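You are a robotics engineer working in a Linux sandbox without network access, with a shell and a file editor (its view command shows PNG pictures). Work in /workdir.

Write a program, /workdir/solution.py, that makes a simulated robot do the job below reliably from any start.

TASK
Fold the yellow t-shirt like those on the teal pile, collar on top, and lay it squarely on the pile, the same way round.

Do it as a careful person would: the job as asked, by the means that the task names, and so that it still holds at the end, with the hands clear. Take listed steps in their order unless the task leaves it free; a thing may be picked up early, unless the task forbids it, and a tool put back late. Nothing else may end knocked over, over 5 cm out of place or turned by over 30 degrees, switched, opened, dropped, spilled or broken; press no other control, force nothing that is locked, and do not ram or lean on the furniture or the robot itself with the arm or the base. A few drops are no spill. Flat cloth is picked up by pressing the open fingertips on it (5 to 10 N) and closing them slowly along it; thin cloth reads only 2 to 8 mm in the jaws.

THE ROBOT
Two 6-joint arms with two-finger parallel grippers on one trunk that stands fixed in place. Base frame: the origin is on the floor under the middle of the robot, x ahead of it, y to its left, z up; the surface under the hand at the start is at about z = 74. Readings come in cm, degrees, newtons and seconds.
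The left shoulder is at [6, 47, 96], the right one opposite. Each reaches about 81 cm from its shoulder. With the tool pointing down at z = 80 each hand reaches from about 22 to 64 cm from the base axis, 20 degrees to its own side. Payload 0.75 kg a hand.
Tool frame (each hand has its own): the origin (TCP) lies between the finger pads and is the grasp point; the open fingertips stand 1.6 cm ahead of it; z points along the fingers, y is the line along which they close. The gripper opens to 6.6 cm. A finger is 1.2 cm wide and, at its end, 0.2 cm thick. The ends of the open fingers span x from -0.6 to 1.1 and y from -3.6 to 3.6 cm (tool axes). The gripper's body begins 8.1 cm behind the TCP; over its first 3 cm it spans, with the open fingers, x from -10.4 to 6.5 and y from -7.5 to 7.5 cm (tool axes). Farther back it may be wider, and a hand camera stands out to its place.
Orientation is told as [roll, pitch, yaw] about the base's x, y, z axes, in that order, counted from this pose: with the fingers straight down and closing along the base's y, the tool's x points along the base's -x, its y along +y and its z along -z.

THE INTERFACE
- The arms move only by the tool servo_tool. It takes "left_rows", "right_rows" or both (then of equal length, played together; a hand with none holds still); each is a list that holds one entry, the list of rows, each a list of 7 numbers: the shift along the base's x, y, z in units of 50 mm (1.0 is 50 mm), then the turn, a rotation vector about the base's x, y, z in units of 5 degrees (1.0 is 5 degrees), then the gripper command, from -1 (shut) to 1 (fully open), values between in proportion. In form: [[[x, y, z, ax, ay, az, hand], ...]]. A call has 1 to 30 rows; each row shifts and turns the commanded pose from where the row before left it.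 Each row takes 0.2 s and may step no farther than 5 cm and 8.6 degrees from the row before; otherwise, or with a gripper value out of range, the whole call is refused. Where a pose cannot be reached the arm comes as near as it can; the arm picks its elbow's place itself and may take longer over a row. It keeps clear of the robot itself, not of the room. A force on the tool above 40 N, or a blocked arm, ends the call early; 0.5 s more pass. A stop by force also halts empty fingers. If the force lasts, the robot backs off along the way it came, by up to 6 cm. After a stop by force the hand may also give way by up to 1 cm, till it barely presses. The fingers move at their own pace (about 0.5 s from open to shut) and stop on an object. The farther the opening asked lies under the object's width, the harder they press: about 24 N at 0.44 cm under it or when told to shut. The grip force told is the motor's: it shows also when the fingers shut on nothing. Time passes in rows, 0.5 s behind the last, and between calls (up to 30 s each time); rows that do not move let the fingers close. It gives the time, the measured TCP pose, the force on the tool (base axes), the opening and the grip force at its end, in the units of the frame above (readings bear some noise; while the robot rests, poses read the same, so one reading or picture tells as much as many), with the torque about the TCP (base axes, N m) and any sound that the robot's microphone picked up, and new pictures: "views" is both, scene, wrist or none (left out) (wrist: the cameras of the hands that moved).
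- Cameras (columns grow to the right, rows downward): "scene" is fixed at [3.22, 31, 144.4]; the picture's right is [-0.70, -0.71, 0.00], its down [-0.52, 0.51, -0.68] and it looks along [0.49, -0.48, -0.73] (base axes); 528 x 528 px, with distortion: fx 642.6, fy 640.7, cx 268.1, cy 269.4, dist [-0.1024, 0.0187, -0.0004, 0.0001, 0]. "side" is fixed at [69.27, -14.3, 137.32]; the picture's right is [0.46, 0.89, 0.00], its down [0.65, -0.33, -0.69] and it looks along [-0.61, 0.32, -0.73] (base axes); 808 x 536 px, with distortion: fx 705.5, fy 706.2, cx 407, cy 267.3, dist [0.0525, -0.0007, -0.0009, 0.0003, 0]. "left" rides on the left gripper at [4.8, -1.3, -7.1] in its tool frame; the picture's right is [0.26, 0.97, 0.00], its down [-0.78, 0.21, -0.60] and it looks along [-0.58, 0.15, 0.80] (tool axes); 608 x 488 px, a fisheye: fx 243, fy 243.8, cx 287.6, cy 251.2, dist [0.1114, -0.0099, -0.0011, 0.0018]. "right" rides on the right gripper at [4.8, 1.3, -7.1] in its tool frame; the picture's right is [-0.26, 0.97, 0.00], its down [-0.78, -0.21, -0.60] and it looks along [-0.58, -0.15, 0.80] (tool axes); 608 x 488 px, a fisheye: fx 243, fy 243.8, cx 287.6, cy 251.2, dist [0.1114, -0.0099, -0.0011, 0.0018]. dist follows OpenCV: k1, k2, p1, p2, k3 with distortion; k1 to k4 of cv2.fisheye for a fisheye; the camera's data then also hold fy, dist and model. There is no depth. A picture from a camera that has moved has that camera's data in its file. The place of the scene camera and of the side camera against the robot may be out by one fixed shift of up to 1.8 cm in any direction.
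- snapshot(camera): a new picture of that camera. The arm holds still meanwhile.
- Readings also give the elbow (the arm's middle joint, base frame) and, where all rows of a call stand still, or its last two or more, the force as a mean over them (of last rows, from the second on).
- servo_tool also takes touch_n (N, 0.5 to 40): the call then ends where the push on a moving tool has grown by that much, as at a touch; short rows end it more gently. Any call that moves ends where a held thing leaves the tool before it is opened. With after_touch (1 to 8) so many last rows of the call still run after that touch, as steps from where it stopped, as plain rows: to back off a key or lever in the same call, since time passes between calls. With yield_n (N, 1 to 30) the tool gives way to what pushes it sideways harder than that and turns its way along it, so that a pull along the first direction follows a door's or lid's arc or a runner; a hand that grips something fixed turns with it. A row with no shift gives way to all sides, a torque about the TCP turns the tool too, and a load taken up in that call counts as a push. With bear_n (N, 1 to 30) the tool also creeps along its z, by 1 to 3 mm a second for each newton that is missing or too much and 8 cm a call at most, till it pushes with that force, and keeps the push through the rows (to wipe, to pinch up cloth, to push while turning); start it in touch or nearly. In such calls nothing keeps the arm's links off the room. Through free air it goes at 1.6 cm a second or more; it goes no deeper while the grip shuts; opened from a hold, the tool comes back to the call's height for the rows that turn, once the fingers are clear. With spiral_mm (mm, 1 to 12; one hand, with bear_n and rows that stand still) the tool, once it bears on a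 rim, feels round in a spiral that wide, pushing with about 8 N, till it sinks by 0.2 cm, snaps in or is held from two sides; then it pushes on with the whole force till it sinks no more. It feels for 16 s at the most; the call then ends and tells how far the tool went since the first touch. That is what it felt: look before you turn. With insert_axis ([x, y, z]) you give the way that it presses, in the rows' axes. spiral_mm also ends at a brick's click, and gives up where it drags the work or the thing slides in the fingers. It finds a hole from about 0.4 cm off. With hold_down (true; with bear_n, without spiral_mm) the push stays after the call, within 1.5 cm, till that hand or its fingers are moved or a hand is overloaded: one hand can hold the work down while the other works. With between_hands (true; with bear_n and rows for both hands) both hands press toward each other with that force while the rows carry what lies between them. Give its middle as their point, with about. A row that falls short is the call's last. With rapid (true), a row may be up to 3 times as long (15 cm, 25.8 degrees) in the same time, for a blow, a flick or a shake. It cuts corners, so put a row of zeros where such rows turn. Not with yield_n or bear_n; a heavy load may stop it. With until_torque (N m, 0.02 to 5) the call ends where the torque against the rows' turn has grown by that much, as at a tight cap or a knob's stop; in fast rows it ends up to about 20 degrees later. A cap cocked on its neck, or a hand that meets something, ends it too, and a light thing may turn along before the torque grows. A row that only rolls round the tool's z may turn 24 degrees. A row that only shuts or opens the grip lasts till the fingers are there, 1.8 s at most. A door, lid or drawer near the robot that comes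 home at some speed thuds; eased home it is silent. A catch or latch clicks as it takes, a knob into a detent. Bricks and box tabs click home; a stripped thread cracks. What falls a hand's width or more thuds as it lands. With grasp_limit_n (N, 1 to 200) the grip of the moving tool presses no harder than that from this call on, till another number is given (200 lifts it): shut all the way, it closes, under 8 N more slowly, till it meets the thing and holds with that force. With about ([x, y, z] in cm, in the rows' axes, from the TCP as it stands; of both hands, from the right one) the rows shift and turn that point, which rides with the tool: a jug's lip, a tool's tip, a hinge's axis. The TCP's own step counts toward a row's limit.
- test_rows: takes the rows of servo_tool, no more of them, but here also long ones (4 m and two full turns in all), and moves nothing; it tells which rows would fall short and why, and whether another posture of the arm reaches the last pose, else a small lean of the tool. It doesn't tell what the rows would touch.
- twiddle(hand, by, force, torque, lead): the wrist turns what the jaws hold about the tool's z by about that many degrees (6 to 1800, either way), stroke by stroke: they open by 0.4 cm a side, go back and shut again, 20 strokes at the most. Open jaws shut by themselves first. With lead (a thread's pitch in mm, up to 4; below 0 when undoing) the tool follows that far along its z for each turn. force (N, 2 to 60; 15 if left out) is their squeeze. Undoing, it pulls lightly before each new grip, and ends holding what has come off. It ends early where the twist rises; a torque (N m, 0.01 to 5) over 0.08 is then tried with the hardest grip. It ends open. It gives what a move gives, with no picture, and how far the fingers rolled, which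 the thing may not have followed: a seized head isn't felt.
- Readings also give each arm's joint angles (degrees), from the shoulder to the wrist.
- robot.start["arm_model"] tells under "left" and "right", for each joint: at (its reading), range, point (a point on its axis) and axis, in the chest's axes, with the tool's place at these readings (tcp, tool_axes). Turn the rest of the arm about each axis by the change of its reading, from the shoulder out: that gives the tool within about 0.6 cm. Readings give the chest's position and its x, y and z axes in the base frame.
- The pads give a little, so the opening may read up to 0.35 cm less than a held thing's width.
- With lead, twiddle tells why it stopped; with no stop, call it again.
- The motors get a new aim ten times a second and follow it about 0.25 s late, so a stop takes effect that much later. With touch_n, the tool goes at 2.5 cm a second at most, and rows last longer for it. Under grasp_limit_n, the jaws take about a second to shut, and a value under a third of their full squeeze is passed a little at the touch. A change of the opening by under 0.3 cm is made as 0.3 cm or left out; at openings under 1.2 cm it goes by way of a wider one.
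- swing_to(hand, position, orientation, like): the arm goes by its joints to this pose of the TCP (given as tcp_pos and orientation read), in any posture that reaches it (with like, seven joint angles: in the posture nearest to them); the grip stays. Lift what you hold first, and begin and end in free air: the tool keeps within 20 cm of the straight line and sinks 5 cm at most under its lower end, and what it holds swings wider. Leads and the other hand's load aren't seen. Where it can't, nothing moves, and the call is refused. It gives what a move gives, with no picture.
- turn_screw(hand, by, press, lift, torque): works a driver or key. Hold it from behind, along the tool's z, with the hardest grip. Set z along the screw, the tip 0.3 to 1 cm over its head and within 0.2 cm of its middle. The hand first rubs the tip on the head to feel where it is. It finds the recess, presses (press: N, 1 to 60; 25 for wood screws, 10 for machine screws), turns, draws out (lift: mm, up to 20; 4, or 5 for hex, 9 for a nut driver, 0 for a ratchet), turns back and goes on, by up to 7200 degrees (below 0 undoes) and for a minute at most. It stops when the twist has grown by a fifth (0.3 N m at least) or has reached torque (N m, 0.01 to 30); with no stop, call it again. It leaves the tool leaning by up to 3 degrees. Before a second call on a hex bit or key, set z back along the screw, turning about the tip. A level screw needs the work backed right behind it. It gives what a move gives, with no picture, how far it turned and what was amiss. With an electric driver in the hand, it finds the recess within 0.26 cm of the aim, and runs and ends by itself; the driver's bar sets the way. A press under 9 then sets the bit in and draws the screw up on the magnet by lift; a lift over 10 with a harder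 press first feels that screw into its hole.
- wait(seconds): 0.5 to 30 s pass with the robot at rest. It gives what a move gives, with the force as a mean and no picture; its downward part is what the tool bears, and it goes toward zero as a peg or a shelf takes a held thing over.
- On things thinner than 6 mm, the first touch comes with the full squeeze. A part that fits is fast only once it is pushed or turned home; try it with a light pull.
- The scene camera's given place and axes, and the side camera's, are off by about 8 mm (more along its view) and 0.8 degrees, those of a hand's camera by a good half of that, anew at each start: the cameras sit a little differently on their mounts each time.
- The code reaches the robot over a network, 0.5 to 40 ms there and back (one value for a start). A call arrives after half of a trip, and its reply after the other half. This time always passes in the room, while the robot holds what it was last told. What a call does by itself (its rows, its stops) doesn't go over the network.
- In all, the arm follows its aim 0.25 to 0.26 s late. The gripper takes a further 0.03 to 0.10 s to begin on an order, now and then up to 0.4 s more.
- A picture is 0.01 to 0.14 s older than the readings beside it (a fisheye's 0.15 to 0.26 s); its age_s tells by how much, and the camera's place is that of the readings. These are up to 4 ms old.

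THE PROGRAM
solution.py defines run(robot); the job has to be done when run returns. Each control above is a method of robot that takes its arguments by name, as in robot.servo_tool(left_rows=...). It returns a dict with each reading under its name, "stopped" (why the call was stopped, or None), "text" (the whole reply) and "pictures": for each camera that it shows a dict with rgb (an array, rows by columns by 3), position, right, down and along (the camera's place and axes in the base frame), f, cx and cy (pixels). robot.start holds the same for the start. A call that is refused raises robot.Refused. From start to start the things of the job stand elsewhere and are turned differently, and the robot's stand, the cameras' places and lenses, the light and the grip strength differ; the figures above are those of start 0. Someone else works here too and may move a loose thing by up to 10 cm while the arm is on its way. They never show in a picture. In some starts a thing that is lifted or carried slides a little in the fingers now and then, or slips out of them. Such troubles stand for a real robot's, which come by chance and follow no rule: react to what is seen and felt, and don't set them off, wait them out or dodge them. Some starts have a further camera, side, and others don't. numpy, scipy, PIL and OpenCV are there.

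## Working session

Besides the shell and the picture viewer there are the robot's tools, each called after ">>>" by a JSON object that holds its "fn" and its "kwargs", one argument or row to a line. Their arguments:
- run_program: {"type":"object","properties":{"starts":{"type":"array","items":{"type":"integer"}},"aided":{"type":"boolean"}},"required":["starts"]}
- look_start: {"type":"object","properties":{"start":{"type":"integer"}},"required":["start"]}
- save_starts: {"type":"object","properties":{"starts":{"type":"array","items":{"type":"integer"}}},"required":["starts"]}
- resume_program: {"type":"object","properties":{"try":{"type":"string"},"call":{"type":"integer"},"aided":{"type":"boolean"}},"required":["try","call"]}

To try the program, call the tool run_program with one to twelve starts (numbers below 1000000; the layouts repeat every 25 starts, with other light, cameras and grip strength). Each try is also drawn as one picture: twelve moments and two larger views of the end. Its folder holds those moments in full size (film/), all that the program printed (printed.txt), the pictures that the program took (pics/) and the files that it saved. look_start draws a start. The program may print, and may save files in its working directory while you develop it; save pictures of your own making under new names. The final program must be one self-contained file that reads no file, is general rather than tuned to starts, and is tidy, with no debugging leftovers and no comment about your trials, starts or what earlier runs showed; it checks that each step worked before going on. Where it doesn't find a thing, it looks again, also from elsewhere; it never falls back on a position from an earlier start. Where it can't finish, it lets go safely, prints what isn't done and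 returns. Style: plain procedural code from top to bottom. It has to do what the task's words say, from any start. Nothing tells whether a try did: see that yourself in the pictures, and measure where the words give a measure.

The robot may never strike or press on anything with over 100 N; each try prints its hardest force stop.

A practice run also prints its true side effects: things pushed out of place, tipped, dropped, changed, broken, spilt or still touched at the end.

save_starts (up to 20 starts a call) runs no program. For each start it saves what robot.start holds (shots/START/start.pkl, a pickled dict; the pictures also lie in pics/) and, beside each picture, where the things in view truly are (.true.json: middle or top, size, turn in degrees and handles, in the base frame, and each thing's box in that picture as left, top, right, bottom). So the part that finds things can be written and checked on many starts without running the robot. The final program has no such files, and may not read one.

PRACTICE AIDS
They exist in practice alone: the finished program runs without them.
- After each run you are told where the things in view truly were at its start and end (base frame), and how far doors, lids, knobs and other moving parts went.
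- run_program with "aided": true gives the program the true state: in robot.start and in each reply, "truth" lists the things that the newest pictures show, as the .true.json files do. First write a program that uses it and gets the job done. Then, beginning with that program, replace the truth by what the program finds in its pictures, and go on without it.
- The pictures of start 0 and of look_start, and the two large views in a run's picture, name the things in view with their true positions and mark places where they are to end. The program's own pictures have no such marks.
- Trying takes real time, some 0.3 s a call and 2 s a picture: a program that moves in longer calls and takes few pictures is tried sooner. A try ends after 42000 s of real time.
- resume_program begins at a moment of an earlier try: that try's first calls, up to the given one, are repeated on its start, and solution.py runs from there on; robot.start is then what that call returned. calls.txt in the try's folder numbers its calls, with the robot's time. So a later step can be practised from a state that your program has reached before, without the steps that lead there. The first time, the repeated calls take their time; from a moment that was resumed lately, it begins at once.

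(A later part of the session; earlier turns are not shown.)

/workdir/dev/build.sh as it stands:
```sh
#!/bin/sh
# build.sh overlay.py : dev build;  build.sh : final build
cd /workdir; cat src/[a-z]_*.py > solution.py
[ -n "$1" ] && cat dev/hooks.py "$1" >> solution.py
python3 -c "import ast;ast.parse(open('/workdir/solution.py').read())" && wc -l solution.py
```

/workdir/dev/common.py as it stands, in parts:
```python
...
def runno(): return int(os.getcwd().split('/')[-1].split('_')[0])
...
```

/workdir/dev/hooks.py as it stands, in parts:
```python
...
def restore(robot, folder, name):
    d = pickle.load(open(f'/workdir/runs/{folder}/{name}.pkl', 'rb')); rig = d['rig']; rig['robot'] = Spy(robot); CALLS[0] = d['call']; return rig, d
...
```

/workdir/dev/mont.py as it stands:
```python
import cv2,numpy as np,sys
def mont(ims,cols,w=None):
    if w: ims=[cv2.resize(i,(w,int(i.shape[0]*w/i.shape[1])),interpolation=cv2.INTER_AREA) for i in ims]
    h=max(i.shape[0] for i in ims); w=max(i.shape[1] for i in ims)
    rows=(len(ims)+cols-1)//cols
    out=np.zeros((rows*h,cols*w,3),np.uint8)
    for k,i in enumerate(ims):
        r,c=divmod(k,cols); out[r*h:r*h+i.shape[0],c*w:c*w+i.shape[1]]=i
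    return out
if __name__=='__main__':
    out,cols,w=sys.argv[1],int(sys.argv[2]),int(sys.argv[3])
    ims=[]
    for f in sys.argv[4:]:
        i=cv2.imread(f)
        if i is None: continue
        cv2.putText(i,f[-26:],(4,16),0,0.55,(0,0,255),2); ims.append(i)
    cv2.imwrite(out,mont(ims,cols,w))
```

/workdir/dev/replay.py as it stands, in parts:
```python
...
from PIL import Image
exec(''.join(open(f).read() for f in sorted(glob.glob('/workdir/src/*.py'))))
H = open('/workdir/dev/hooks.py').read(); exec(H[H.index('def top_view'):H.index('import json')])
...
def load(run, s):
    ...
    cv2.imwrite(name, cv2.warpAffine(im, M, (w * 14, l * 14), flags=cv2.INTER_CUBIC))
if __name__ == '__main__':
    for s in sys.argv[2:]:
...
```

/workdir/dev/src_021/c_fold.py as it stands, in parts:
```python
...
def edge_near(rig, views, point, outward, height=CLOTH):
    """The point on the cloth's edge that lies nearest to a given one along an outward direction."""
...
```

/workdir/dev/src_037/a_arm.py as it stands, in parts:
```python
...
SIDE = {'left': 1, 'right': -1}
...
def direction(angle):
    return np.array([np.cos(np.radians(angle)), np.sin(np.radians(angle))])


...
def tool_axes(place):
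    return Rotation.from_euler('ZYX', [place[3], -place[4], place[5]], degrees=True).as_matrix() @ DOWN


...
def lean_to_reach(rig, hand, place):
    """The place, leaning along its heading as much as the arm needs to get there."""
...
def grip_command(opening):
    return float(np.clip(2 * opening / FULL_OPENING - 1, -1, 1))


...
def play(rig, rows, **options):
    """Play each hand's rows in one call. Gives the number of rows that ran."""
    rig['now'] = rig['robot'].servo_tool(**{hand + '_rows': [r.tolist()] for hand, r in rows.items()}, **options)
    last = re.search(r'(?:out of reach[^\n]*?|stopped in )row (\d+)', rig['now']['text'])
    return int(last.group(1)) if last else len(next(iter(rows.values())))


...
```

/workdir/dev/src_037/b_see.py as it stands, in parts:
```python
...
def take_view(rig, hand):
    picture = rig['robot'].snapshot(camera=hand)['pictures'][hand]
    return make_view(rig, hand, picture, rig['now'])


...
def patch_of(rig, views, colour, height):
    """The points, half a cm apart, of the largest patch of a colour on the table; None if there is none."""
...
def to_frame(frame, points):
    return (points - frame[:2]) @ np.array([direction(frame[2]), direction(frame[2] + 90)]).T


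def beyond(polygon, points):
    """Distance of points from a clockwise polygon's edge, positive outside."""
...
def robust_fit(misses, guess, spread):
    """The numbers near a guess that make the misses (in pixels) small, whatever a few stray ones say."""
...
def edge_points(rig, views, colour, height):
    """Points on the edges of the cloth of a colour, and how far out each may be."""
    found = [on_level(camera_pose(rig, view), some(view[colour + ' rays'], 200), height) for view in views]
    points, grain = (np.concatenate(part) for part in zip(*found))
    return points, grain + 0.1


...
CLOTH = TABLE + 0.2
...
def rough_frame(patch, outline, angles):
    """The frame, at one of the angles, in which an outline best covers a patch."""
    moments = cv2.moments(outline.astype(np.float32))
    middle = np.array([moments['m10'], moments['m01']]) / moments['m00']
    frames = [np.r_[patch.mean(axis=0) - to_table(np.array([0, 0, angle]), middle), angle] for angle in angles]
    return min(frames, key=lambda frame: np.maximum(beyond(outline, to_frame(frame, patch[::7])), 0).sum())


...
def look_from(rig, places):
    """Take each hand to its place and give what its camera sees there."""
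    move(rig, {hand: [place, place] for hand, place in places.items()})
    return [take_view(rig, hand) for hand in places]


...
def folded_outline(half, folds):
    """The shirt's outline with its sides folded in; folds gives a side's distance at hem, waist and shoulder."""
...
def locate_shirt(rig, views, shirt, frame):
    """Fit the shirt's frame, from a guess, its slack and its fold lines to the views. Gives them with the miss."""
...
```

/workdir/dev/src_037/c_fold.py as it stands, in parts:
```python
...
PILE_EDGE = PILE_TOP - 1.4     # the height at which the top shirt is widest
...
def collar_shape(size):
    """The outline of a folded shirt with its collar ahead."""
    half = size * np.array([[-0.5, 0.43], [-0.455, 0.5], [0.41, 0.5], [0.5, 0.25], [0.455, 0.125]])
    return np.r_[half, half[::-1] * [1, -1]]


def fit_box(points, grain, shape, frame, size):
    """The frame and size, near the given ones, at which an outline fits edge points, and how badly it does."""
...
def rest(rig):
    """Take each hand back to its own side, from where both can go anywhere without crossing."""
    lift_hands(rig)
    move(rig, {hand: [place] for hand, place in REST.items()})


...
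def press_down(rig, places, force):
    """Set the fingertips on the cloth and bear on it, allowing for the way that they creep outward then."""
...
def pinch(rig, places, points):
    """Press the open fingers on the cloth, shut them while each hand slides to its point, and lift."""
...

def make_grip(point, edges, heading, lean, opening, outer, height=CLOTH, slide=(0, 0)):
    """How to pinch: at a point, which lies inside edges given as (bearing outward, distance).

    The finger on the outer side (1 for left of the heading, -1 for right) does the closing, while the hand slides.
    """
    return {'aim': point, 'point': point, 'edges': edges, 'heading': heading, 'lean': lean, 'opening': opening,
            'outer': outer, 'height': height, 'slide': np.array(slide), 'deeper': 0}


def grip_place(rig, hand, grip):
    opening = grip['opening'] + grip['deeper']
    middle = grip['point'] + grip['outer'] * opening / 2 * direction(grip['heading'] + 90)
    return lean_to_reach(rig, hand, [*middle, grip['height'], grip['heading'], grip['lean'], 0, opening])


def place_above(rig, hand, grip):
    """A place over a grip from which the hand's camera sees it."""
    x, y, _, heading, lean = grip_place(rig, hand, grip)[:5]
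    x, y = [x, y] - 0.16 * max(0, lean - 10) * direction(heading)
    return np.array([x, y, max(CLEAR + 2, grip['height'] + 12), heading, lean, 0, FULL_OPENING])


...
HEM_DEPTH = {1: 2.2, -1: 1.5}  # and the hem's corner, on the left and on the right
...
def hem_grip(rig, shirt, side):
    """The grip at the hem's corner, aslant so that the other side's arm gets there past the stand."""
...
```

View /tmp/m.png

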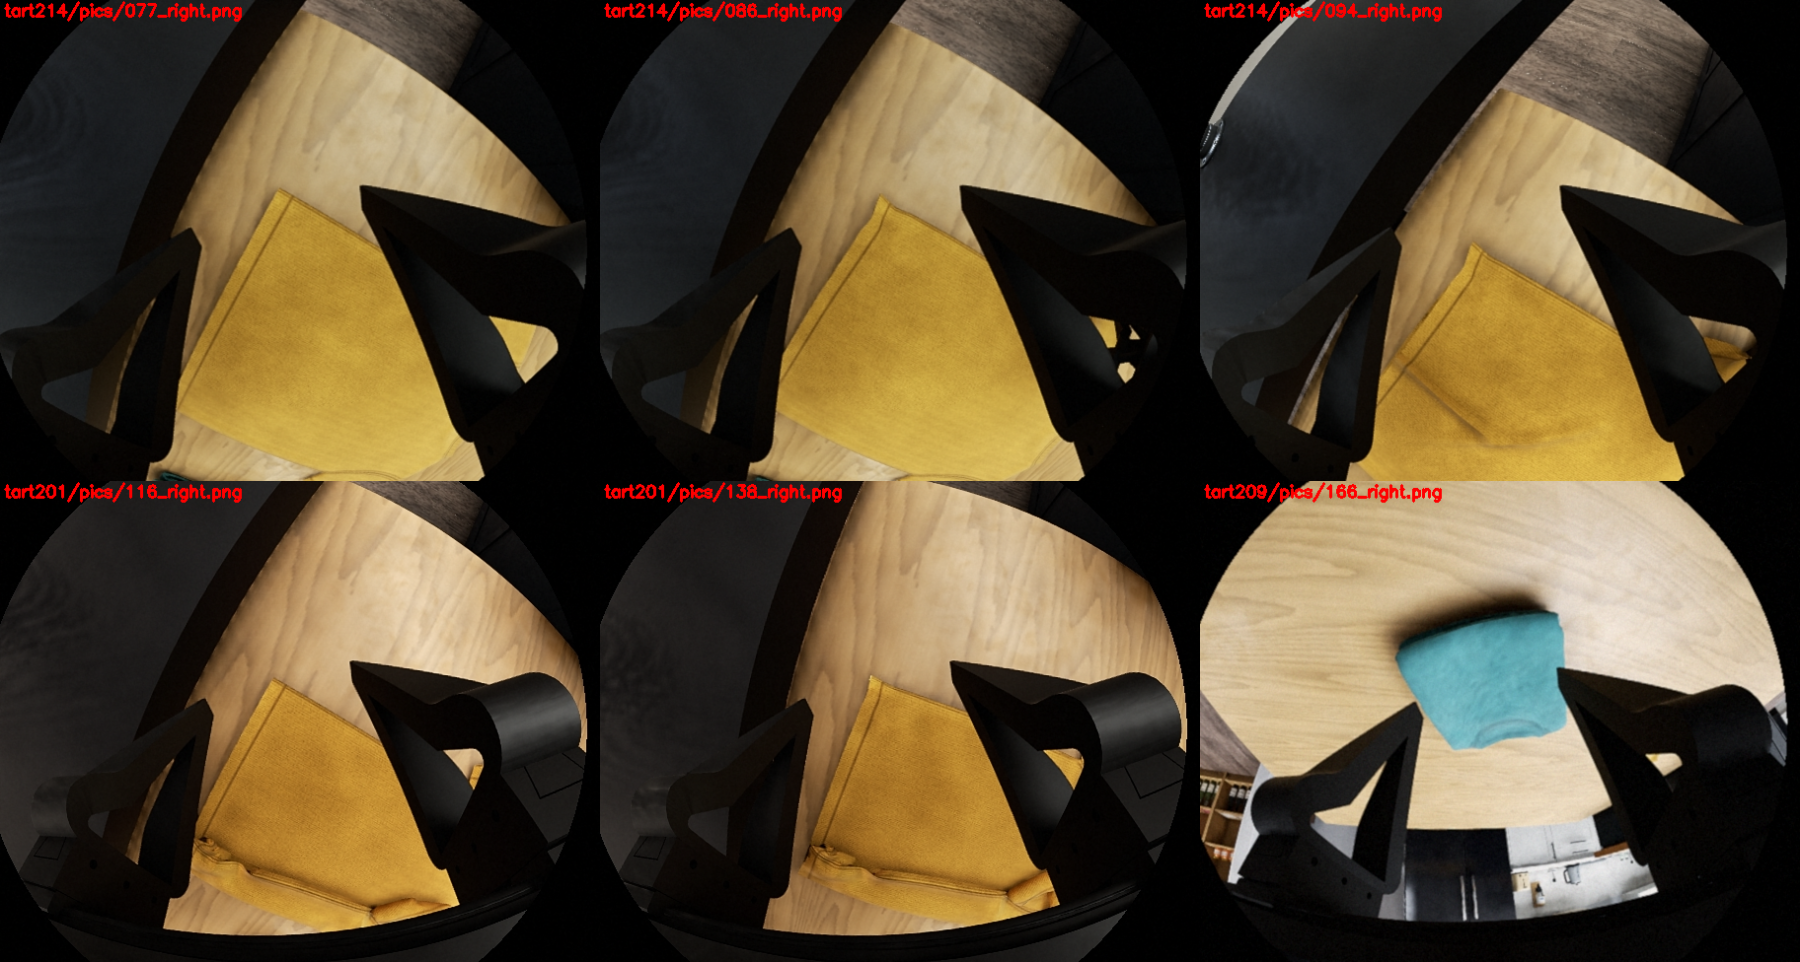

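View /tmp/m1.png

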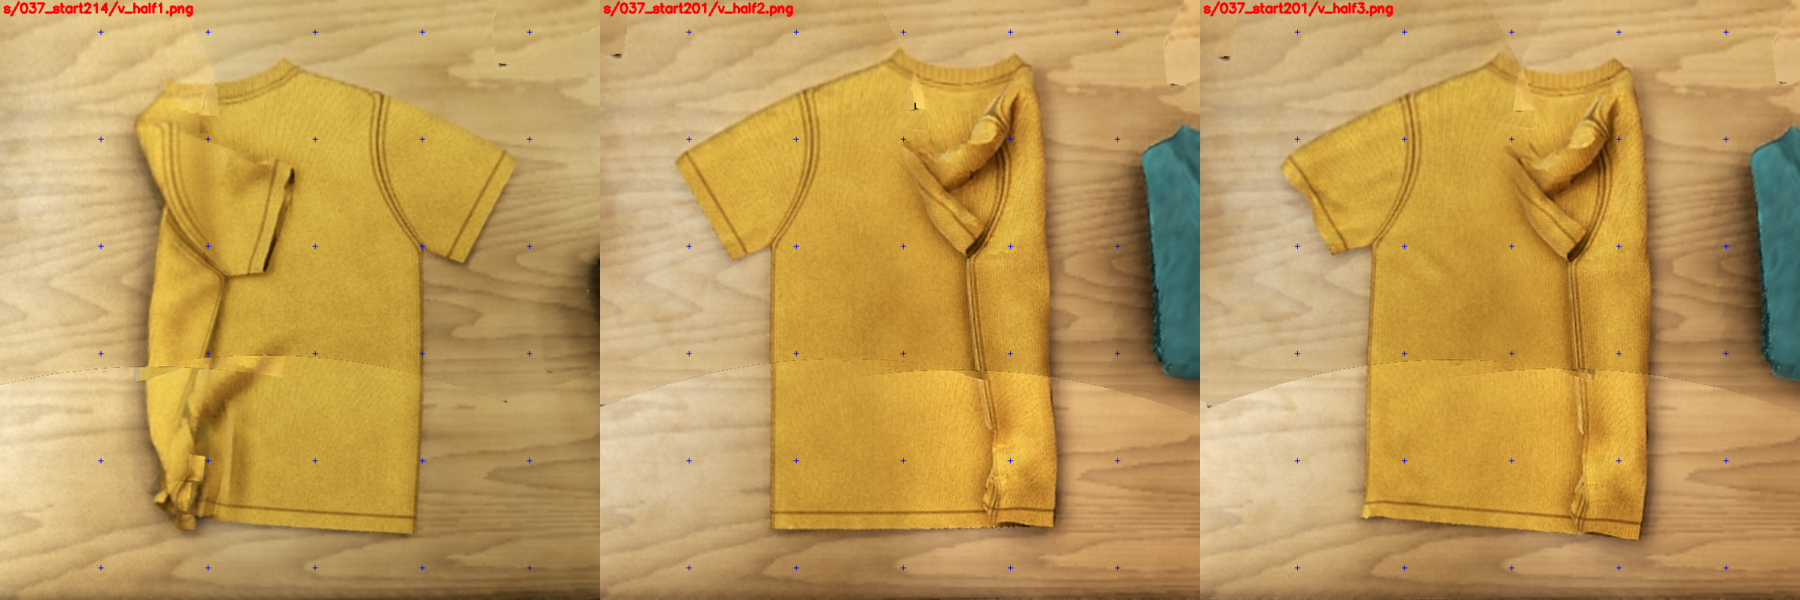

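```bash
cd /workdir && cat > dev/t24.py <<'E'
import re,glob,sys,pickle,numpy as np
np.set_printoptions(precision=1,suppress=True,linewidth=200)
H=sys.argv[1]
for f in sorted(sum((glob.glob(f'runs/{r}_start*/log.txt') for r in sys.argv[2:]),[])):
    L=open(f).read().split('\n')
    for i,l in enumerate(L):
        if not l.startswith('HELD'): continue
        h=eval(l[5:])
        if H in h and h[H][1][0]<28:
            B=[x for x in L[max(0,i-14):i] if x.startswith('#') and f' {H[0]} [' in x]
            def P(x): 
                g=re.findall(r'\[([^\]]*)\]',x); return [np.array(k.replace(',',' ').split(),float) for k in g[:3]]+[float(re.search(r'o=([-\d.]+)',x).group(1))]
            b=[P(x) for x in B if x.endswith('bear')]; e=P(B[-1])
            A=[P(x)[3] for x in L[i:i+8] if x.startswith('#') and f' {H[0]} [' in x][:2]
            print(f[5:-8].replace('_start',' '), 'MISS' if h[H][0]<.13 else '    ',h[H][0],A,re.sub(' +',' ',f"{b[0][0][[0,1,3,4,6]]} d{b[0][1]} F{b[0][2].round()} end{b[-1][0][:3]+b[-1][1]-[*h[H][1],74.2]} F{b[-1][2].round()} o{b[-1][3]}"))
E
python3 dev/t24.py right 029 031 036; python3 dev/t24.py left 036
```

```text
029 101      0.18 [0.18, 0.18] [ 25.4 11.3 -45. -30. 4.3] d[0. 0.6 0.3] F[-3. -8. 8.] end[-0.3 0.8 0.5] F[ 5. 12. 8.] o0.18
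029 103      0.2 [0.16, 0.16] [ 26.2 11.4 -45. -47. 4.1] d[-0. -0.1 0. ] F[-1. -4. 10.] end[-0.4 -0.1 0.3] F[ 5. 9. 10.] o0.2
029 104      0.18 [0.16, 0.16] [ 26. 12. -45.8 -47. 4.1] d[-0. 0. -0.] F[-1. -5. 10.] end[-0.4 0.1 0.1] F[ 4. 9. 10.] o0.18
029 110      0.19 [0.17, 0.17] [ 25.8 10. -45. -25. 4.2] d[0.3 0.5 0.5] F[ -5. -10. 9.] end[0. 0.5 0.6] F[ 3. 11. 9.] o0.19
029 117      0.19 [0.19, 0.19] [ 25.8 7.8 -45. -25. 4.2] d[0.1 0.6 0.3] F[-3. -7. 8.] end[-0.2 0.9 0.4] F[3. 7. 8.] o0.19
029 119      0.23 [0.2, 0.2] [ 25.5 11. -45. -27.5 4.4] d[-0. 0.6 0.5] F[ -5. -10. 8.] end[-0.4 0.8 0.7] F[4. 9. 9.] o0.23
029 121 MISS 0.0 [6.6, 4.4] [ 26.3 11.8 -45. -47. 4. ] d[-0. 0.2 0.3] F[ 6. 8. 10.] end[-0.4 0.1 0.6] F[ 5. 10. 9.] o0.0
029 121      0.21 [0.19, 0.19] [ 26.3 11.8 -45. -47. 4. ] d[-0. 0.2 0.3] F[ 6. 8. 10.] end[-0.3 0.7 0.2] F[ 6. 11. 9.] o0.21
029 124      0.17 [0.17, 0.17] [ 25.9 12.1 -46.5 -47. 4.3] d[0.1 0.1 0.1] F[-3. -8. 12.] end[-0.2 0.1 0.4] F[ 5. 10. 8.] o0.19
031 100 MISS 0.0 [6.59, 3.98] [ 25.2 10.9 -45. -25. 3.6] d[0. 0.6 0. ] F[-2. -5. 8.] end[-0.5 0.9 0.2] F[ 4. 12. 9.] o0.0
031 100      0.22 [0.19, 0.19] [ 25.2 10.9 -45. -25. 3.6] d[0. 0.6 0. ] F[-2. -5. 8.] end[-0.3 0.6 0.2] F[2. 7. 9.] o0.23
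031 102 MISS 0.0 [6.58, 4.09] [ 26. 11.4 -47. -29. 3.6] d[0.1 0.6 0. ] F[-4. -9. 8.] end[-0.3 0.9 0.2] F[ 4. 10. 9.] o0.0
031 102      0.24 [0.24, 0.24] [ 26. 11.4 -47. -29. 3.6] d[0.1 0.6 0. ] F[-4. -9. 8.] end[-0.2 0.7 0.3] F[ 4. 10. 9.] o0.24
031 105      0.18 [0.15, 0.15] [ 25.7 11.2 -47. -26. 3.7] d[0.2 0.6 0.4] F[ -3. -10. 8.] end[-0.3 0.9 0.6] F[ 4. 10. 9.] o0.18
031 106      0.24 [0.24, 0.24] [ 24.9 11.2 -45. -26. 3.7] d[0.1 0.5 0.6] F[-4. -7. 8.] end[-0.3 0.8 0.8] F[ 5. 12. 9.] o0.24
031 107      0.2 [0.2, 0.2] [ 26.1 11.8 -51. -27.5 3.9] d[0.2 0.5 0.5] F[-2. -6. 7.] end[-0.4 0.7 0.7] F[ 5. 11. 10.] o0.2
031 108 MISS 0.09 [0.09, 0.09] [ 26.2 11.3 -49. -26. 3.7] d[0.1 0.7 0.3] F[-4. -7. 8.] end[-0.4 0.8 0.5] F[ 4. 10. 8.] o0.09
031 109 MISS 0.0 [6.59, 4.29] [ 25.9 11.7 -51. -26. 3.9] d[-0.1 0.6 0.4] F[-2. -7. 9.] end[-0.4 0.7 0.6] F[ 4. 12. 8.] o0.0
031 109      0.19 [0.19, 0.19] [ 25.9 11.7 -51. -26. 3.9] d[-0.1 0.6 0.4] F[-2. -7. 9.] end[-0.2 0.7 0.6] F[ 5. 12. 8.] o0.19
031 111 MISS 0.0 [6.59, 4.01] [ 25.9 11.4 -47. -29. 3.6] d[0.2 0.5 0.1] F[-4. -9. 10.] end[-0.1 0.7 0.3] F[ 5. 11. 9.] o0.0
031 111      0.25 [0.21, 0.21] [ 25.9 11.4 -47. -29. 3.6] d[0.2 0.5 0.1] F[-4. -9. 10.] end[0.1 0.7 0.2] F[ 4. 11. 8.] o0.25
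031 113      0.17 [0.14, 0.14] [ 25.1 11.3 -45. -27. 3.3] d[0.2 0.6 0.9] F[-1. -4. 8.] end[-0.4 0.7 1. ] F[ 4. 11. 8.] o0.17
031 114      0.23 [0.23, 0.23] [ 25.2 10.4 -45. -25. 3.7] d[0. 0.6 0.5] F[-5. -9. 9.] end[-0.2 0.8 0.6] F[ 3. 11. 8.] o0.25
031 116 MISS 0.0 [6.59, 3.98] [ 25.8 11.3 -47. -27.5 3.6] d[ 0. 0.6 -0. ] F[-3. -7. 9.] end[-0.3 0.9 0.2] F[ 3. 10. 9.] o0.0
031 116      0.18 [0.18, 0.18] [ 25.8 11.3 -47. -27.5 3.6] d[ 0. 0.6 -0. ] F[-3. -7. 9.] end[-0.2 0.6 0.2] F[ 5. 10. 9.] o0.18
031 123      0.16 [0.16, 0.16] [ 25.4 11.6 -47. -29. 3.4] d[0.1 0.4 0.1] F[-3. -9. 9.] end[-0.3 0.7 0.4] F[ 5. 11. 8.] o0.16
036 112 MISS 0.0 [6.58, 4.58] [ 25.6 11. -45. -28. 4.2] d[-0. 0.7 0.2] F[-3. -8. 8.] end[-0.3 0.8 0.4] F[3. 9. 9.] o0.0
036 112      0.34 [0.34, 0.34] [ 25.6 11. -45. -28. 4.2] d[-0. 0.7 0.2] F[-3. -8. 8.] end[-0.1 0.7 0.3] F[ 3. 10. 8.] o0.34
036 115 MISS 0.0 [6.6, 4.6] [ 25.8 11. -45. -28.5 4.2] d[0.4 0.6 0.1] F[-2. -6. 9.] end[-0.1 0.7 0.3] F[ 3. 10. 8.] o0.0
036 115      0.31 [0.31, 0.31] [ 25.8 11. -45. -28.5 4.2] d[0.4 0.6 0.1] F[-2. -6. 9.] end[0. 0.8 0.3] F[ 3. 10. 9.] o0.32
036 118      0.23 [0.19, 0.19] [ 26. 11.4 -47. -29.5 4.2] d[0. 0.4 0.1] F[-5. -9. 9.] end[-0.2 0.6 0.3] F[ 4. 11. 10.] o0.25
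036 120      0.17 [0.17, 0.17] [ 25.3 10.8 -45. -25. 4.1] d[-0. 0.6 -0. ] F[-3. -6. 8.] end[-0.4 0.9 0.2] F[ 5. 12. 9.] o0.2
036 122      0.2 [0.17, 0.17] [ 25.5 10.6 -45. -25. 4.3] d[0.1 0.7 0.4] F[-1. -5. 9.] end[-0.2 0.8 0.6] F[ 4. 11. 8.] o0.2
036 131      0.24 [0.23, 0.23] [ 24.1 10. -45. -25. 5.9] d[0.2 0.5 0.5] F[-4. -9. 10.] end[0.1 0.5 0.6] F[ 6. 11. 9.] o0.24
036 133      0.2 [0.2, 0.2] [ 25.6 11.1 -45. -28.5 4.2] d[0.2 0.6 0. ] F[-3. -4. 7.] end[-0.2 0.7 0.2] F[ 3. 10. 9.] o0.2
036 134      0.25 [0.22, 0.22] [ 25.2 11. -45. -26. 4.2] d[0.2 0.6 0.5] F[4. 4. 9.] end[-0.4 0.5 0.7] F[ 5. 11. 9.] o0.25
036 135      0.19 [0.19, 0.19] [ 25.9 10. -45. -25. 4.3] d[0.2 0.5 0.5] F[ -4. -10. 8.] end[-0.1 0.6 0.5] F[ 3. 10. 10.] o0.19
036 141      0.18 [0.18, 0.18] [ 25.4 10.6 -45. -25. 4.2] d[ 0.1 0.6 -0.2] F[ -4. -10. 9.] end[-0.3 0.9 0. ] F[4. 8. 8.] o0.18
036 144      0.21 [0.19, 0.19] [ 25.5 11.2 -47. -26. 4.6] d[0.1 0.7 0.5] F[-1. -4. 8.] end[-0.2 0.8 0.7] F[2. 7. 8.] o0.22
036 429      0.2 [0.17, 0.17] [ 26.2 11.1 -47. -28. 4.2] d[0.4 0.6 0.2] F[-4. -9. 8.] end[0. 0.8 0.3] F[ 2. 9. 10.] o0.2
036 112      0.24 [0.14, 0.14] [ 26.1 -12.2 53. -28. 3.6] d[ 0.2 -0.7 0.1] F[-4. 8. 9.] end[-0.2 -0.9 0.2] F[ 3. -10. 9.] o0.26
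036 115      0.21 [0.2, 0.2] [ 25.9 -11.6 49. -28. 3.3] d[ 0.2 -0.6 -0.1] F[-3. 6. 8.] end[-0.2 -0.8 0. ] F[ 4. -9. 9.] o0.21
036 118      0.21 [0.17, 0.17] [ 26. -12. 51. -28. 3.6] d[ 0.1 -0.6 -0.4] F[-2. 4. 8.] end[-0.2 -0.9 -0.2] F[ 3. -10. 8.] o0.21
036 120      0.2 [0.17, 0.17] [ 26.1 -11.4 49. -26.5 3.3] d[ 0. -0.8 0. ] F[-4. 8. 8.] end[-0.4 -0.9 0.2] F[ 3. -10. 9.] o0.2
036 122      0.23 [0.2, 0.2] [ 25.3 -10.1 45. -25. 3.4] d[ 0. -0.5 -0.1] F[-2. 5. 8.] end[-0.4 -0.8 0.2] F[ 4. -11. 10.] o0.23
036 131      0.16 [0.13, 0.13] [ 26.5 -9.9 45. -25. 3. ] d[ 0.3 -0.4 0.3] F[-4. 10. 8.] end[-0.3 -0.7 0.5] F[ 4. -10. 9.] o0.16
036 133      0.17 [0.15, 0.15] [ 26.6 -11.8 51. -29. 3.3] d[ 0.2 -0.5 0.1] F[-4. 8. 8.] end[-0.2 -0.8 0.3] F[ 4. -10. 7.] o0.17
036 134      0.18 [0.14, 0.14] [ 25.1 -10.9 45. -25. 3.6] d[-0. -0.5 -0.1] F[-4. 9. 9.] end[-0.2 -0.8 0.1] F[ 3. -11. 9.] o0.18
036 135      0.32 [0.32, 0.32] [ 25.4 -11.5 49. -25.5 3.4] d[ 0.1 -0.5 0. ] F[-3. 8. 8.] end[-0.3 -0.7 0.2] F[ 4. -10. 8.] o0.32
036 141      0.25 [0.25, 0.25] [ 25. -10.3 45. -25. 3.1] d[ 0.2 -0.3 0.3] F[-3. 9. 9.] end[-0.3 -0.7 0.6] F[ 3. -11. 9.] o0.25
036 144      0.29 [0.29, 0.29] [ 26.5 -12.1 51. -31. 3.3] d[ 0. -0.4 0.7] F[-4. 7. 8.] end[-0.2 -0.7 0.8] F[ 5. -12. 9.] o0.3
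036 429      0.23 [0.2, 0.2] [ 26. -9.7 45. -25. 3.2] d[ 0.2 -0.6 0.2] F[-1. 6. 7.] end[-0.5 -0.8 0.3] F[ 4. -10. 8.] o0.23
```

```bash
cd /workdir && grep SAVED runs/036_start115/log.txt | head -4; grep SAVED runs/036_start112/log.txt | head -6; sed -n 66,78p runs/037_start214/calls.txt | tr '\n' ';'
python3 - <<'E'
p='src/c_fold.py'; s=open(p).read()
a="grip['heading'], grip['lean'], 0, opening])"; assert a in s
s=s.replace("""    return lean_to_reach(rig, hand, [*middle, grip['height'], grip['heading'], grip['lean'], 0, opening])""",
"""    pose = grip['heading'], grip['lean'], -grip['outer'] * grip['dip']
    return lean_to_reach(rig, hand, [*middle, grip['height'], *pose, opening])""")
s=s.replace("height=CLOTH, slide=(0, 0)):","height=CLOTH, slide=(0, 0), dip=0):").replace("'slide': np.array(slide), 'deeper': 0}","'slide': np.array(slide), 'dip': dip, 'deeper': 0}")
open(p,'w').write(s)
import glob
exec(''.join(open(f).read() for f in sorted(glob.glob('/workdir/src/*.py'))))
print(tool_axes([0,0,0,-45,-25,-4]).round(2))
E
cat > dev/e24.py <<'E'
CASES = {38: dict(), 39: dict(dip=4), 40: dict(steps=1), 41: dict(dip=-3)}
def run(robot):
    c = CASES[runno()]
    rig, d = restore(robot, '036_start115', 'top0_3'); shirt = d['shirt']
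    HEM_DEPTH[1] = c.get('depth', 2.2)
    grip = hem_grip(rig, shirt, 1); grip['dip'] = c.get('dip', 0); rest(rig); hand = 'right'
    view = look_from(rig, {hand: place_above(rig, hand, grip)})[0]
    for angle, distance in grip['edges'][1:2]:
        grip['point'] = edge_near(rig, [view], grip['point'] + distance * direction(angle), direction(angle), CLOTH + .1) - distance * direction(angle)
    place = grip_place(rig, hand, grip); point = grip['point'] + grip['slide']
    if c.get('steps'):
        press_down(rig, {hand: place}, 7); take_view(rig, hand)
        for o in np.linspace(place[6], 0, 7)[1:]:
            play(rig, {hand: np.array([[*(point - place[:2]) / 30, 0, 0, 0, 0, grip_command(o)]])}, bear_n=7, insert_axis=[0, 0, -1]); take_view(rig, hand)
    else:
        pinch(rig, {hand: place}, {hand: point}); take_view(rig, hand)
    print(c, rig['now']['right_opening'])
E
dev/build.sh dev/e24.py
```

```text
SAVED top0_1 call 33
SAVED top0_2 call 47
SAVED top0_3 call 61
SAVED top1_1 call 87
SAVED top0_1 call 33
SAVED top0_2 call 47
SAVED top0_3 call 61
SAVED top1_1 call 80
SAVED top1_2 call 94
SAVED top2_1 call 120
66 73.5 s servo_tool;67 74.6 s servo_tool;68 76.1 s servo_tool;69 78.0 s servo_tool;70 78.9 s servo_tool;71 80.5 s servo_tool;72 80.5 s snapshot;73 82.0 s servo_tool;74 83.0 s servo_tool;75 84.5 s servo_tool;76 86.4 s servo_tool;77 87.3 s servo_tool;78 88.9 s servo_tool;[[-0.64  0.68 -0.35]
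 [ 0.64  0.73  0.25]
 [ 0.42 -0.06 -0.9 ]]
1393 solution.py
```

>>> {"fn": "resume_program", "kwargs": {
  "try": "036_start115",
  "call": 61
}}

```text
start 115: the program ran to its end; ended at 78 s after 9 calls; force stops 0; side effects: none; picture: runs/039_start115/film.png
truly, at the start (base frame, cm): yellow t-shirt middle [42.1, -0.4, 74.2], its own corners (two of the hem, then the upper outer ends) [[20.0, -18.4, 74.2], [18.0, 14.9, 74.2], [52.1, 25.5, 74.3], [55.1, -24.9, 74.3]], the middle of its top edge [62.4, 0.8, 74.2], 100% lying open; folded teal t-shirt middle [36.6, -46.7, 77.1], turned -110.0 degrees
truly, at the end (base frame, cm): yellow t-shirt middle [46.0, -4.1, 74.2], its own corners (two of the hem, then the upper outer ends) [[23.5, -21.3, 74.2], [22.6, 11.4, 74.2], [56.1, 21.2, 74.2], [58.3, -28.4, 74.1]], the middle of its top edge [66.1, -3.4, 74.2], 100% lying open
{'dip': 4} 0.0
```

>>> {"fn": "resume_program", "kwargs": {
  "try": "036_start115",
  "call": 61
}}

```text
start 115: the program ran to its end; ended at 82 s after 19 calls; force stops 0; side effects: child tee is still touched; picture: runs/040_start115/film.png
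truly, at the start (base frame, cm): yellow t-shirt middle [42.1, -0.4, 74.2], its own corners (two of the hem, then the upper outer ends) [[20.0, -18.4, 74.2], [18.0, 14.9, 74.2], [52.1, 25.5, 74.3], [55.1, -24.9, 74.3]], the middle of its top edge [62.4, 0.8, 74.2], 100% lying open; folded teal t-shirt middle [36.6, -46.7, 77.1], turned -110.0 degrees
truly, at the end (base frame, cm): yellow t-shirt middle [45.6, -3.3, 74.2], its own corners (two of the hem, then the upper outer ends) [[22.4, -19.6, 74.2], [24.5, 12.3, 74.7], [56.7, 21.9, 74.2], [57.1, -28.5, 74.2]], the middle of its top edge [65.7, -3.2, 74.2], 100% lying open
{'steps': 1} 0.19
```

>>> {"fn": "resume_program", "kwargs": {
  "try": "036_start115",
  "call": 61
}}

```text
start 115: the program ran to its end; ended at 77 s after 9 calls; force stops 0; side effects: none; picture: runs/041_start115/film.png
truly, at the start (base frame, cm): yellow t-shirt middle [42.1, -0.4, 74.2], its own corners (two of the hem, then the upper outer ends) [[20.0, -18.4, 74.2], [18.0, 14.9, 74.2], [52.1, 25.5, 74.3], [55.1, -24.9, 74.3]], the middle of its top edge [62.4, 0.8, 74.2], 100% lying open; folded teal t-shirt middle [36.6, -46.7, 77.1], turned -110.0 degrees
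truly, at the end (base frame, cm): yellow t-shirt middle [45.9, -3.3, 74.2], its own corners (two of the hem, then the upper outer ends) [[22.4, -19.0, 74.2], [23.5, 13.1, 74.2], [57.0, 21.4, 74.1], [56.7, -28.6, 74.2]], the middle of its top edge [66.1, -3.7, 74.2], 100% lying open
{'dip': -3} 0.0
```

```bash
cd /workdir && ls runs/040_start115/pics | grep png | tr '\n' ' '; grep bear runs/039_start115/log.txt runs/04[01]_start115/log.txt | cut -c1-170; python3 - <<'E'
import cv2,glob,numpy as np
F=sorted(glob.glob('/workdir/runs/040_start115/pics/*_right.png'))[-7:]+[sorted(glob.glob('/workdir/runs/039_start115/pics/*_right.png'))[-1]]
I=[cv2.resize(cv2.imread(f)[110:310,170:390],None,fx=2,fy=2,interpolation=cv2.INTER_CUBIC) for f in F]
cv2.imwrite('/tmp/m.png',np.vstack([np.hstack(I[:4]),np.hstack(I[4:])]))
E
```

```text
074_right.png 077_right.png 082_right.png 084_right.png 086_right.png 089_right.png 091_right.png 093_right.png 095_right.png runs/039_start115/log.txt:#67 t=74.6 real=137 r [ 25.8  10.8  74.4 -45.  -47.   -4.    4.2] d=[0.3 0.2 0.7] F=[2.7, 5.8, 10.4] o=4.12 g=0.1 bear
runs/039_start115/log.txt:#68 t=76.5 real=150 r [ 25.8  10.8  74.4 -45.  -47.   -4.    4.2] d=[-0.2 -1.1  0.7] F=[4.9, 9.9, 8.0] o=0.0 g=25.8 bear
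runs/040_start115/log.txt:#67 t=74.5 real=16 r [ 25.8  10.9  74.4 -45.  -28.    0.    4.2] d=[0.2 0.3 0.1] F=[-4.5, -9.7, 7.3] o=4.15 g=1.3 bear
runs/040_start115/log.txt:#69 t=75.5 real=21 r [ 25.8  10.9  74.4 -45.  -28.    0.    4.2] d=[0.3 0.4 0.1] F=[3.9, 5.7, 10.5] o=3.49 g=1.4 bear
runs/040_start115/log.txt:#71 t=76.8 real=29 r [ 25.8  10.9  74.4 -45.  -28.    0.    4.2] d=[0.2 0.4 0.2] F=[2.8, 7.5, 8.3] o=2.78 g=0.1 bear
runs/040_start115/log.txt:#73 t=78.1 real=35 r [ 25.8  10.9  74.4 -45.  -28.    0.    4.2] d=[0.3 0.2 0.1] F=[3.7, 10.2, 8.6] o=2.07 g=0.1 bear
runs/040_start115/log.txt:#75 t=79.3 real=43 r [ 25.8  10.9  74.4 -45.  -28.    0.    4.2] d=[0.2 0.  0.1] F=[4.4, 10.0, 8.4] o=1.39 g=0.0 bear
runs/040_start115/log.txt:#77 t=80.6 real=52 r [ 25.8  10.9  74.4 -45.  -28.    0.    4.2] d=[ 0.2 -0.2  0.1] F=[5.3, 11.7, 7.5] o=0.69 g=0.0 bear
runs/040_start115/log.txt:#79 t=81.8 real=59 r [ 25.8  10.9  74.4 -45.  -28.    0.    4.2] d=[ 0.1 -0.4  0.1] F=[4.8, 10.9, 8.8] o=0.19 g=26.2 bear
runs/041_start115/log.txt:#67 t=74.4 real=15 r [ 25.8  11.   74.4 -45.  -25.    3.    4.2] d=[0.1 0.5 0.3] F=[-2.2, -5.5, 6.2] o=4.14 g=1.1 bear
runs/041_start115/log.txt:#68 t=76.3 real=26 r [ 25.8  11.   74.4 -45.  -25.    3.    4.2] d=[-0.3 -0.3  0.1] F=[2.4, 11.1, 8.8] o=0.0 g=10.9 bear
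```

View /tmp/m.png

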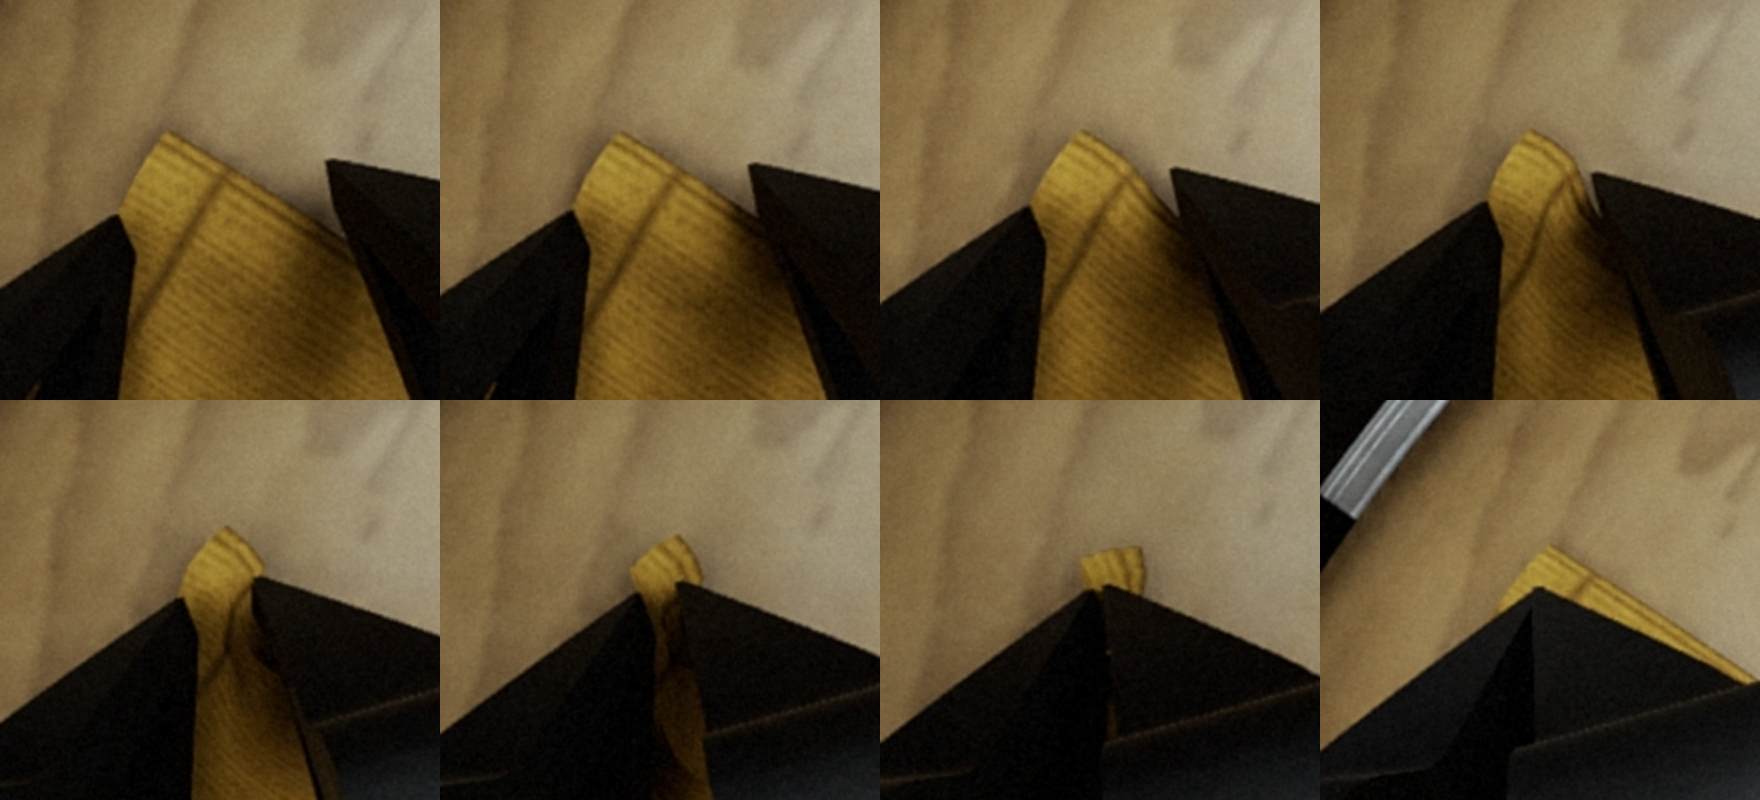

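```bash
cd /workdir && cat > dev/t25.py <<'E'
import sys; sys.argv, A = sys.argv[:1], sys.argv[1:]
exec(open('/workdir/dev/replay.py').read().split("if __name__")[0])
for s in A[1:]:
    d, rig, out, views, groups = load(A[0], s); shirt = {'frame': out[0], 'flat': out[1], 'half': out[1], 'folds': {}}; line = []; last = None
    for g in groups:
        if len(g) == 4:
            if last and len(patch_of(rig, g, 'yellow', CLOTH)) / 4 < (1450, 1000)[len(shirt['folds'])]: shirt['folds'][last] = np.full(3, 9.1)
            last = None
            if len(shirt['folds']) == 2: break
            p = patch_of(rig, g, 'yellow', CLOTH); shirt.update(locate_shirt(rig, g, shirt, rough_frame(p, folded_outline(shirt['half'], shirt['folds']), range(-10, 11, 5))))
        elif len(g) == 1 and g[0]['tip'][0] < 31:
            v = g[0]; side = last = -SIDE[v['hand']]; grip = hem_grip(rig, shirt, side)
            for angle, distance in grip['edges']:
                grip['point'] = edge_near(rig, [v], grip['point'] + distance * direction(angle), direction(angle), CLOTH + .1) - distance * direction(angle)
            line.append(f"{v['hand'][0]} {to_frame(shirt['frame'], grip['point']) - to_frame(shirt['frame'], grip['aim'])} {grip_place(rig, v['hand'], grip)[[0,1,3,4,6]]} a{shirt['frame'][2]:.0f}")
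    print(s, re.sub(' +', ' ', ' | '.join(line)))
E
export OMP_NUM_THREADS=1 OPENBLAS_NUM_THREADS=1; (python3 dev/t25.py 037 206 210 215 204 221 217 > /tmp/a.txt 2>&1 &  python3 dev/t25.py 037 219 224 214 201 209 208 > /tmp/b.txt 2>&1; wait); cat /tmp/a.txt /tmp/b.txt; cat dev/e19.py dev/flaps.py
```

```text
206 l [0.2 0.1] [ 26.9 -10. 45. -25. 3. ] a2 | r [-0. 0.1] [ 26.2 11.2 -45. -28.5 4. ] a-1
210 r [0.1 0.2] [ 26.2 10.6 -45. -25. 4.2] a1 | l [-0.5 0.2] [ 24.6 -11.4 45. -25. 3.3] a-3
215 r [0.4 0.2] [ 26.5 11.1 -45. -29. 4.2] a1 | l [-0.3 0.2] [ 25.3 -11.6 47. -25. 3.2] a-0
204 l [ 0.2 -0.2] [ 26.1 -9.4 45. -25. 3.2] a-1 | r [-0.7 -0.2] [ 25.8 11.3 -47. -25. 4.2] a-1
221 l [-0.1 -0. ] [ 25.4 -10.4 45. -25. 3.4] a-5 | r [-0.2 -0.2] [ 25.6 11.5 -47. -25. 4.4] a2
217 r [0.6 0.2] [ 26.2 8.6 -45. -25. 4.2] a2 | l [-0.4 0.3] [ 25. -11.4 45. -25. 3.2] a-1
219 l [ 0.5 -0.1] [ 27. -12.6 53. -30.5 3.3] a5 | r [-0.6 -0.4] [ 24.7 10.6 -45. -25. 4.3] a2
224 l [ 0.3 -0.1] [ 25.9 -12.4 49. -30.5 3.3] a1 | r [-0.6 -0.3] [ 25.6 11.3 -47. -25. 4.3] a0
214 r [0.3 0.1] [ 26.4 11. -45. -26.5 4.2] a2 | r [1.5 0.6] [ 27.6 11.5 -45. -47. 4.2] a2 | r [ 1.2 -0.4] [ 27.3 10.5 -45. -27. 4.2] a2 | l [-0.4 0.2] [ 25. -11.9 47. -25.5 3.2] a-0
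201 l [ 0.3 -0. ] [ 26.7 -10. 45. -25. 3. ] a3 | r [-0.3 -0.1] [ 26.1 11.6 -47. -27.5 4.2] a-1 | r [ 0.4 -0.4] [ 27.9 12.8 -59. -28. 5.2] a-3
209 l [-0. 0.2] [ 25.7 -12. 49. -26.5 3.9] a-7 | r [-0.4 -0.1] [ 25.2 12.6 -51. -26. 4.8] a2
208 l [-0. 0.3] [ 26.6 -11.8 51. -26. 3.3] a3 | r [-0. 0.1] [ 25.8 11.6 -45. -30. 4.2] a2
V = {129: {}, 154: dict(hem_push=2.5, hem_fold=1.6), 179: dict(hem_depth=1.7), 204: dict(hem_heading=30),
     229: dict(hem_tilt=30), 254: dict(hem_tilt=30, hem_push=0, hem_fold=0.5), 279: dict(hem_tilt=40, hem_depth=1.9), 304: dict(hem_along=2.0),
     329: dict(hem_along=0.2), 354: dict(hem_follow=0.4, hem_land=0.7), 379: dict(hem_heading=20, hem_depth=2.0, hem_along=1.8, hem_follow=0.5, hem_land=0.5), 404: dict(hem_depth=1.5, hem_tilt=30)}
def do_job(rig, pile):
    shirt, views = survey(rig)
    pile.update({'frame': np.array([35.4, -31.5, -9.]), 'size': np.array([22.9, 18.9])})
    fold_side(rig, shirt, -1, pile)
    relocate(rig, shirt)
import sys, cv2, numpy as np, glob, re
r=sys.argv[1]; name=sys.argv[2]; S=sys.argv[3:]; out=[]
for s in S:
    L=open(f'runs/{r}_start{s}/log.txt').read()
    m=re.search(r'FIT '+name+r' \[\s*(\S+)\s+(\S+)\s+([^\]\s]+)',L); im=cv2.imread(f'runs/{r}_start{s}/{name}.png')
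    if im is None or not m: out.append(np.zeros((500,264,3),np.uint8)); continue
    x,y=float(m[1]),float(m[2]); y1=18 if name.startswith('top2') else 34
    M=np.array([[1,0,-((y1-y-12)*12)],[0,1,-((70-x-46)*12)]])*10.4/12
    o=cv2.warpAffine(im,M,(264,500),flags=cv2.INTER_CUBIC); cv2.putText(o,s,(3,16),0,.55,(0,0,255),2); out.append(o)
    print(s,re.sub(r"HELD |'|\(|eft|ight|: |, \[[^]]*\]\)",'',' '.join(re.findall(r'HELD.*',L))),'arm' if 'other arm' in L else '', *re.findall('TROUBLE.*',L))
n=6
while len(out)%n: out.append(out[0]*0)
cv2.imwrite('/tmp/m.png',np.vstack([np.hstack(out[i:i+n]) for i in range(0,len(out),n)]))
```

```bash
cd /workdir && cat > dev/t26.py <<'E'
import sys; sys.argv, A = sys.argv[:1], sys.argv[1:]
exec(open('/workdir/dev/replay.py').read().split("if __name__")[0])
for s in A[1:]:
    d, rig, out, views, groups = load(A[0], s)
    i = max(i for i, g in enumerate(groups) if len(g) == 1 and g[0]['hand'] == 'left')
    j = max(j for j in range(i) if len(groups[j]) == 3); g = groups[j]
    patch = patch_of(rig, g, 'teal', PILE_EDGE); m, size, a = cv2.minAreaRect(patch.astype(np.float32)); a = (a + 90 * (size[0] < size[1]) + 90) % 180 - 90
    pile = fit_box(*edge_points(rig, g, 'teal', PILE_EDGE), collar_shape, [*m, a], sorted(size, reverse=True))
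    V = groups[i] + groups[i + 1]; points, grain = edge_points(rig, V, 'teal', PILE_EDGE)
    new = robust_fit(lambda mid: beyond(collar_shape(pile['size']), to_frame(np.r_[mid, pile['frame'][2]], points)) / grain, pile['frame'][:2], 3)
    g = groups[i + 2]; P, G = edge_points(rig, g, 'teal', PILE_EDGE); P = to_frame(pile['frame'], P)
    print(s, pile['frame'], pile['size'], len(points), to_frame(pile['frame'], new), [to_frame(pile['frame'], v['tip'][:2]) for v in V], 'after', (P[:, 0] < -9).sum(), np.median(P[P[:, 0] < -9, 0]).round(1) if (P[:, 0] < -9).any() else '')
E
export OMP_NUM_THREADS=1 OPENBLAS_NUM_THREADS=1; python3 dev/t26.py 037 219 204 221 & python3 dev/t26.py 037 215 208 224; wait; python3 dev/mont.py /tmp/m.png 3 600 runs/037_start219/pics/{221_left,222_right}.png runs/037_start219/film/08*.png runs/037_start208/pics/{222_left,223_right}.png runs/037_start219/film/09*.png
```

```text
215 [ 39.8 -22.9  32.2] [22.3 18.1] 499 [0.  0.2] [array([0.8, 8.3]), array([ 1.4, -7. ])] after 0 
208 [ 39.  -22.4  31.6] [21.9 17.8] 522 [0.1 0.1] [array([-2.6,  7.7]), array([ 1.6, -6.6])] after 0 
224 [ 39.1 -23.1  28.6] [22.2 18. ] 458 [-0.2  0.2] [array([0.9, 7.2]), array([ 0.4, -7.2])] after 0 
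219 [ 39.7 -23.1  32.7] [22.  17.9] 433 [-0.8 -0. ] [array([-1.1,  7.2]), array([-0.3, -7.3])] after 573 -15.6
204 [ 39.1 -22.6  28.5] [22.2 17.9] 500 [-0.4 -0. ] [array([-0.1,  7.3]), array([-0.5, -7.5])] after 0 
221 [ 39.6 -21.3  21. ] [22.  17.8] 464 [-0.3  0.3] [array([0.1, 6.6]), array([-0.6, -6.4])] after 0 
```

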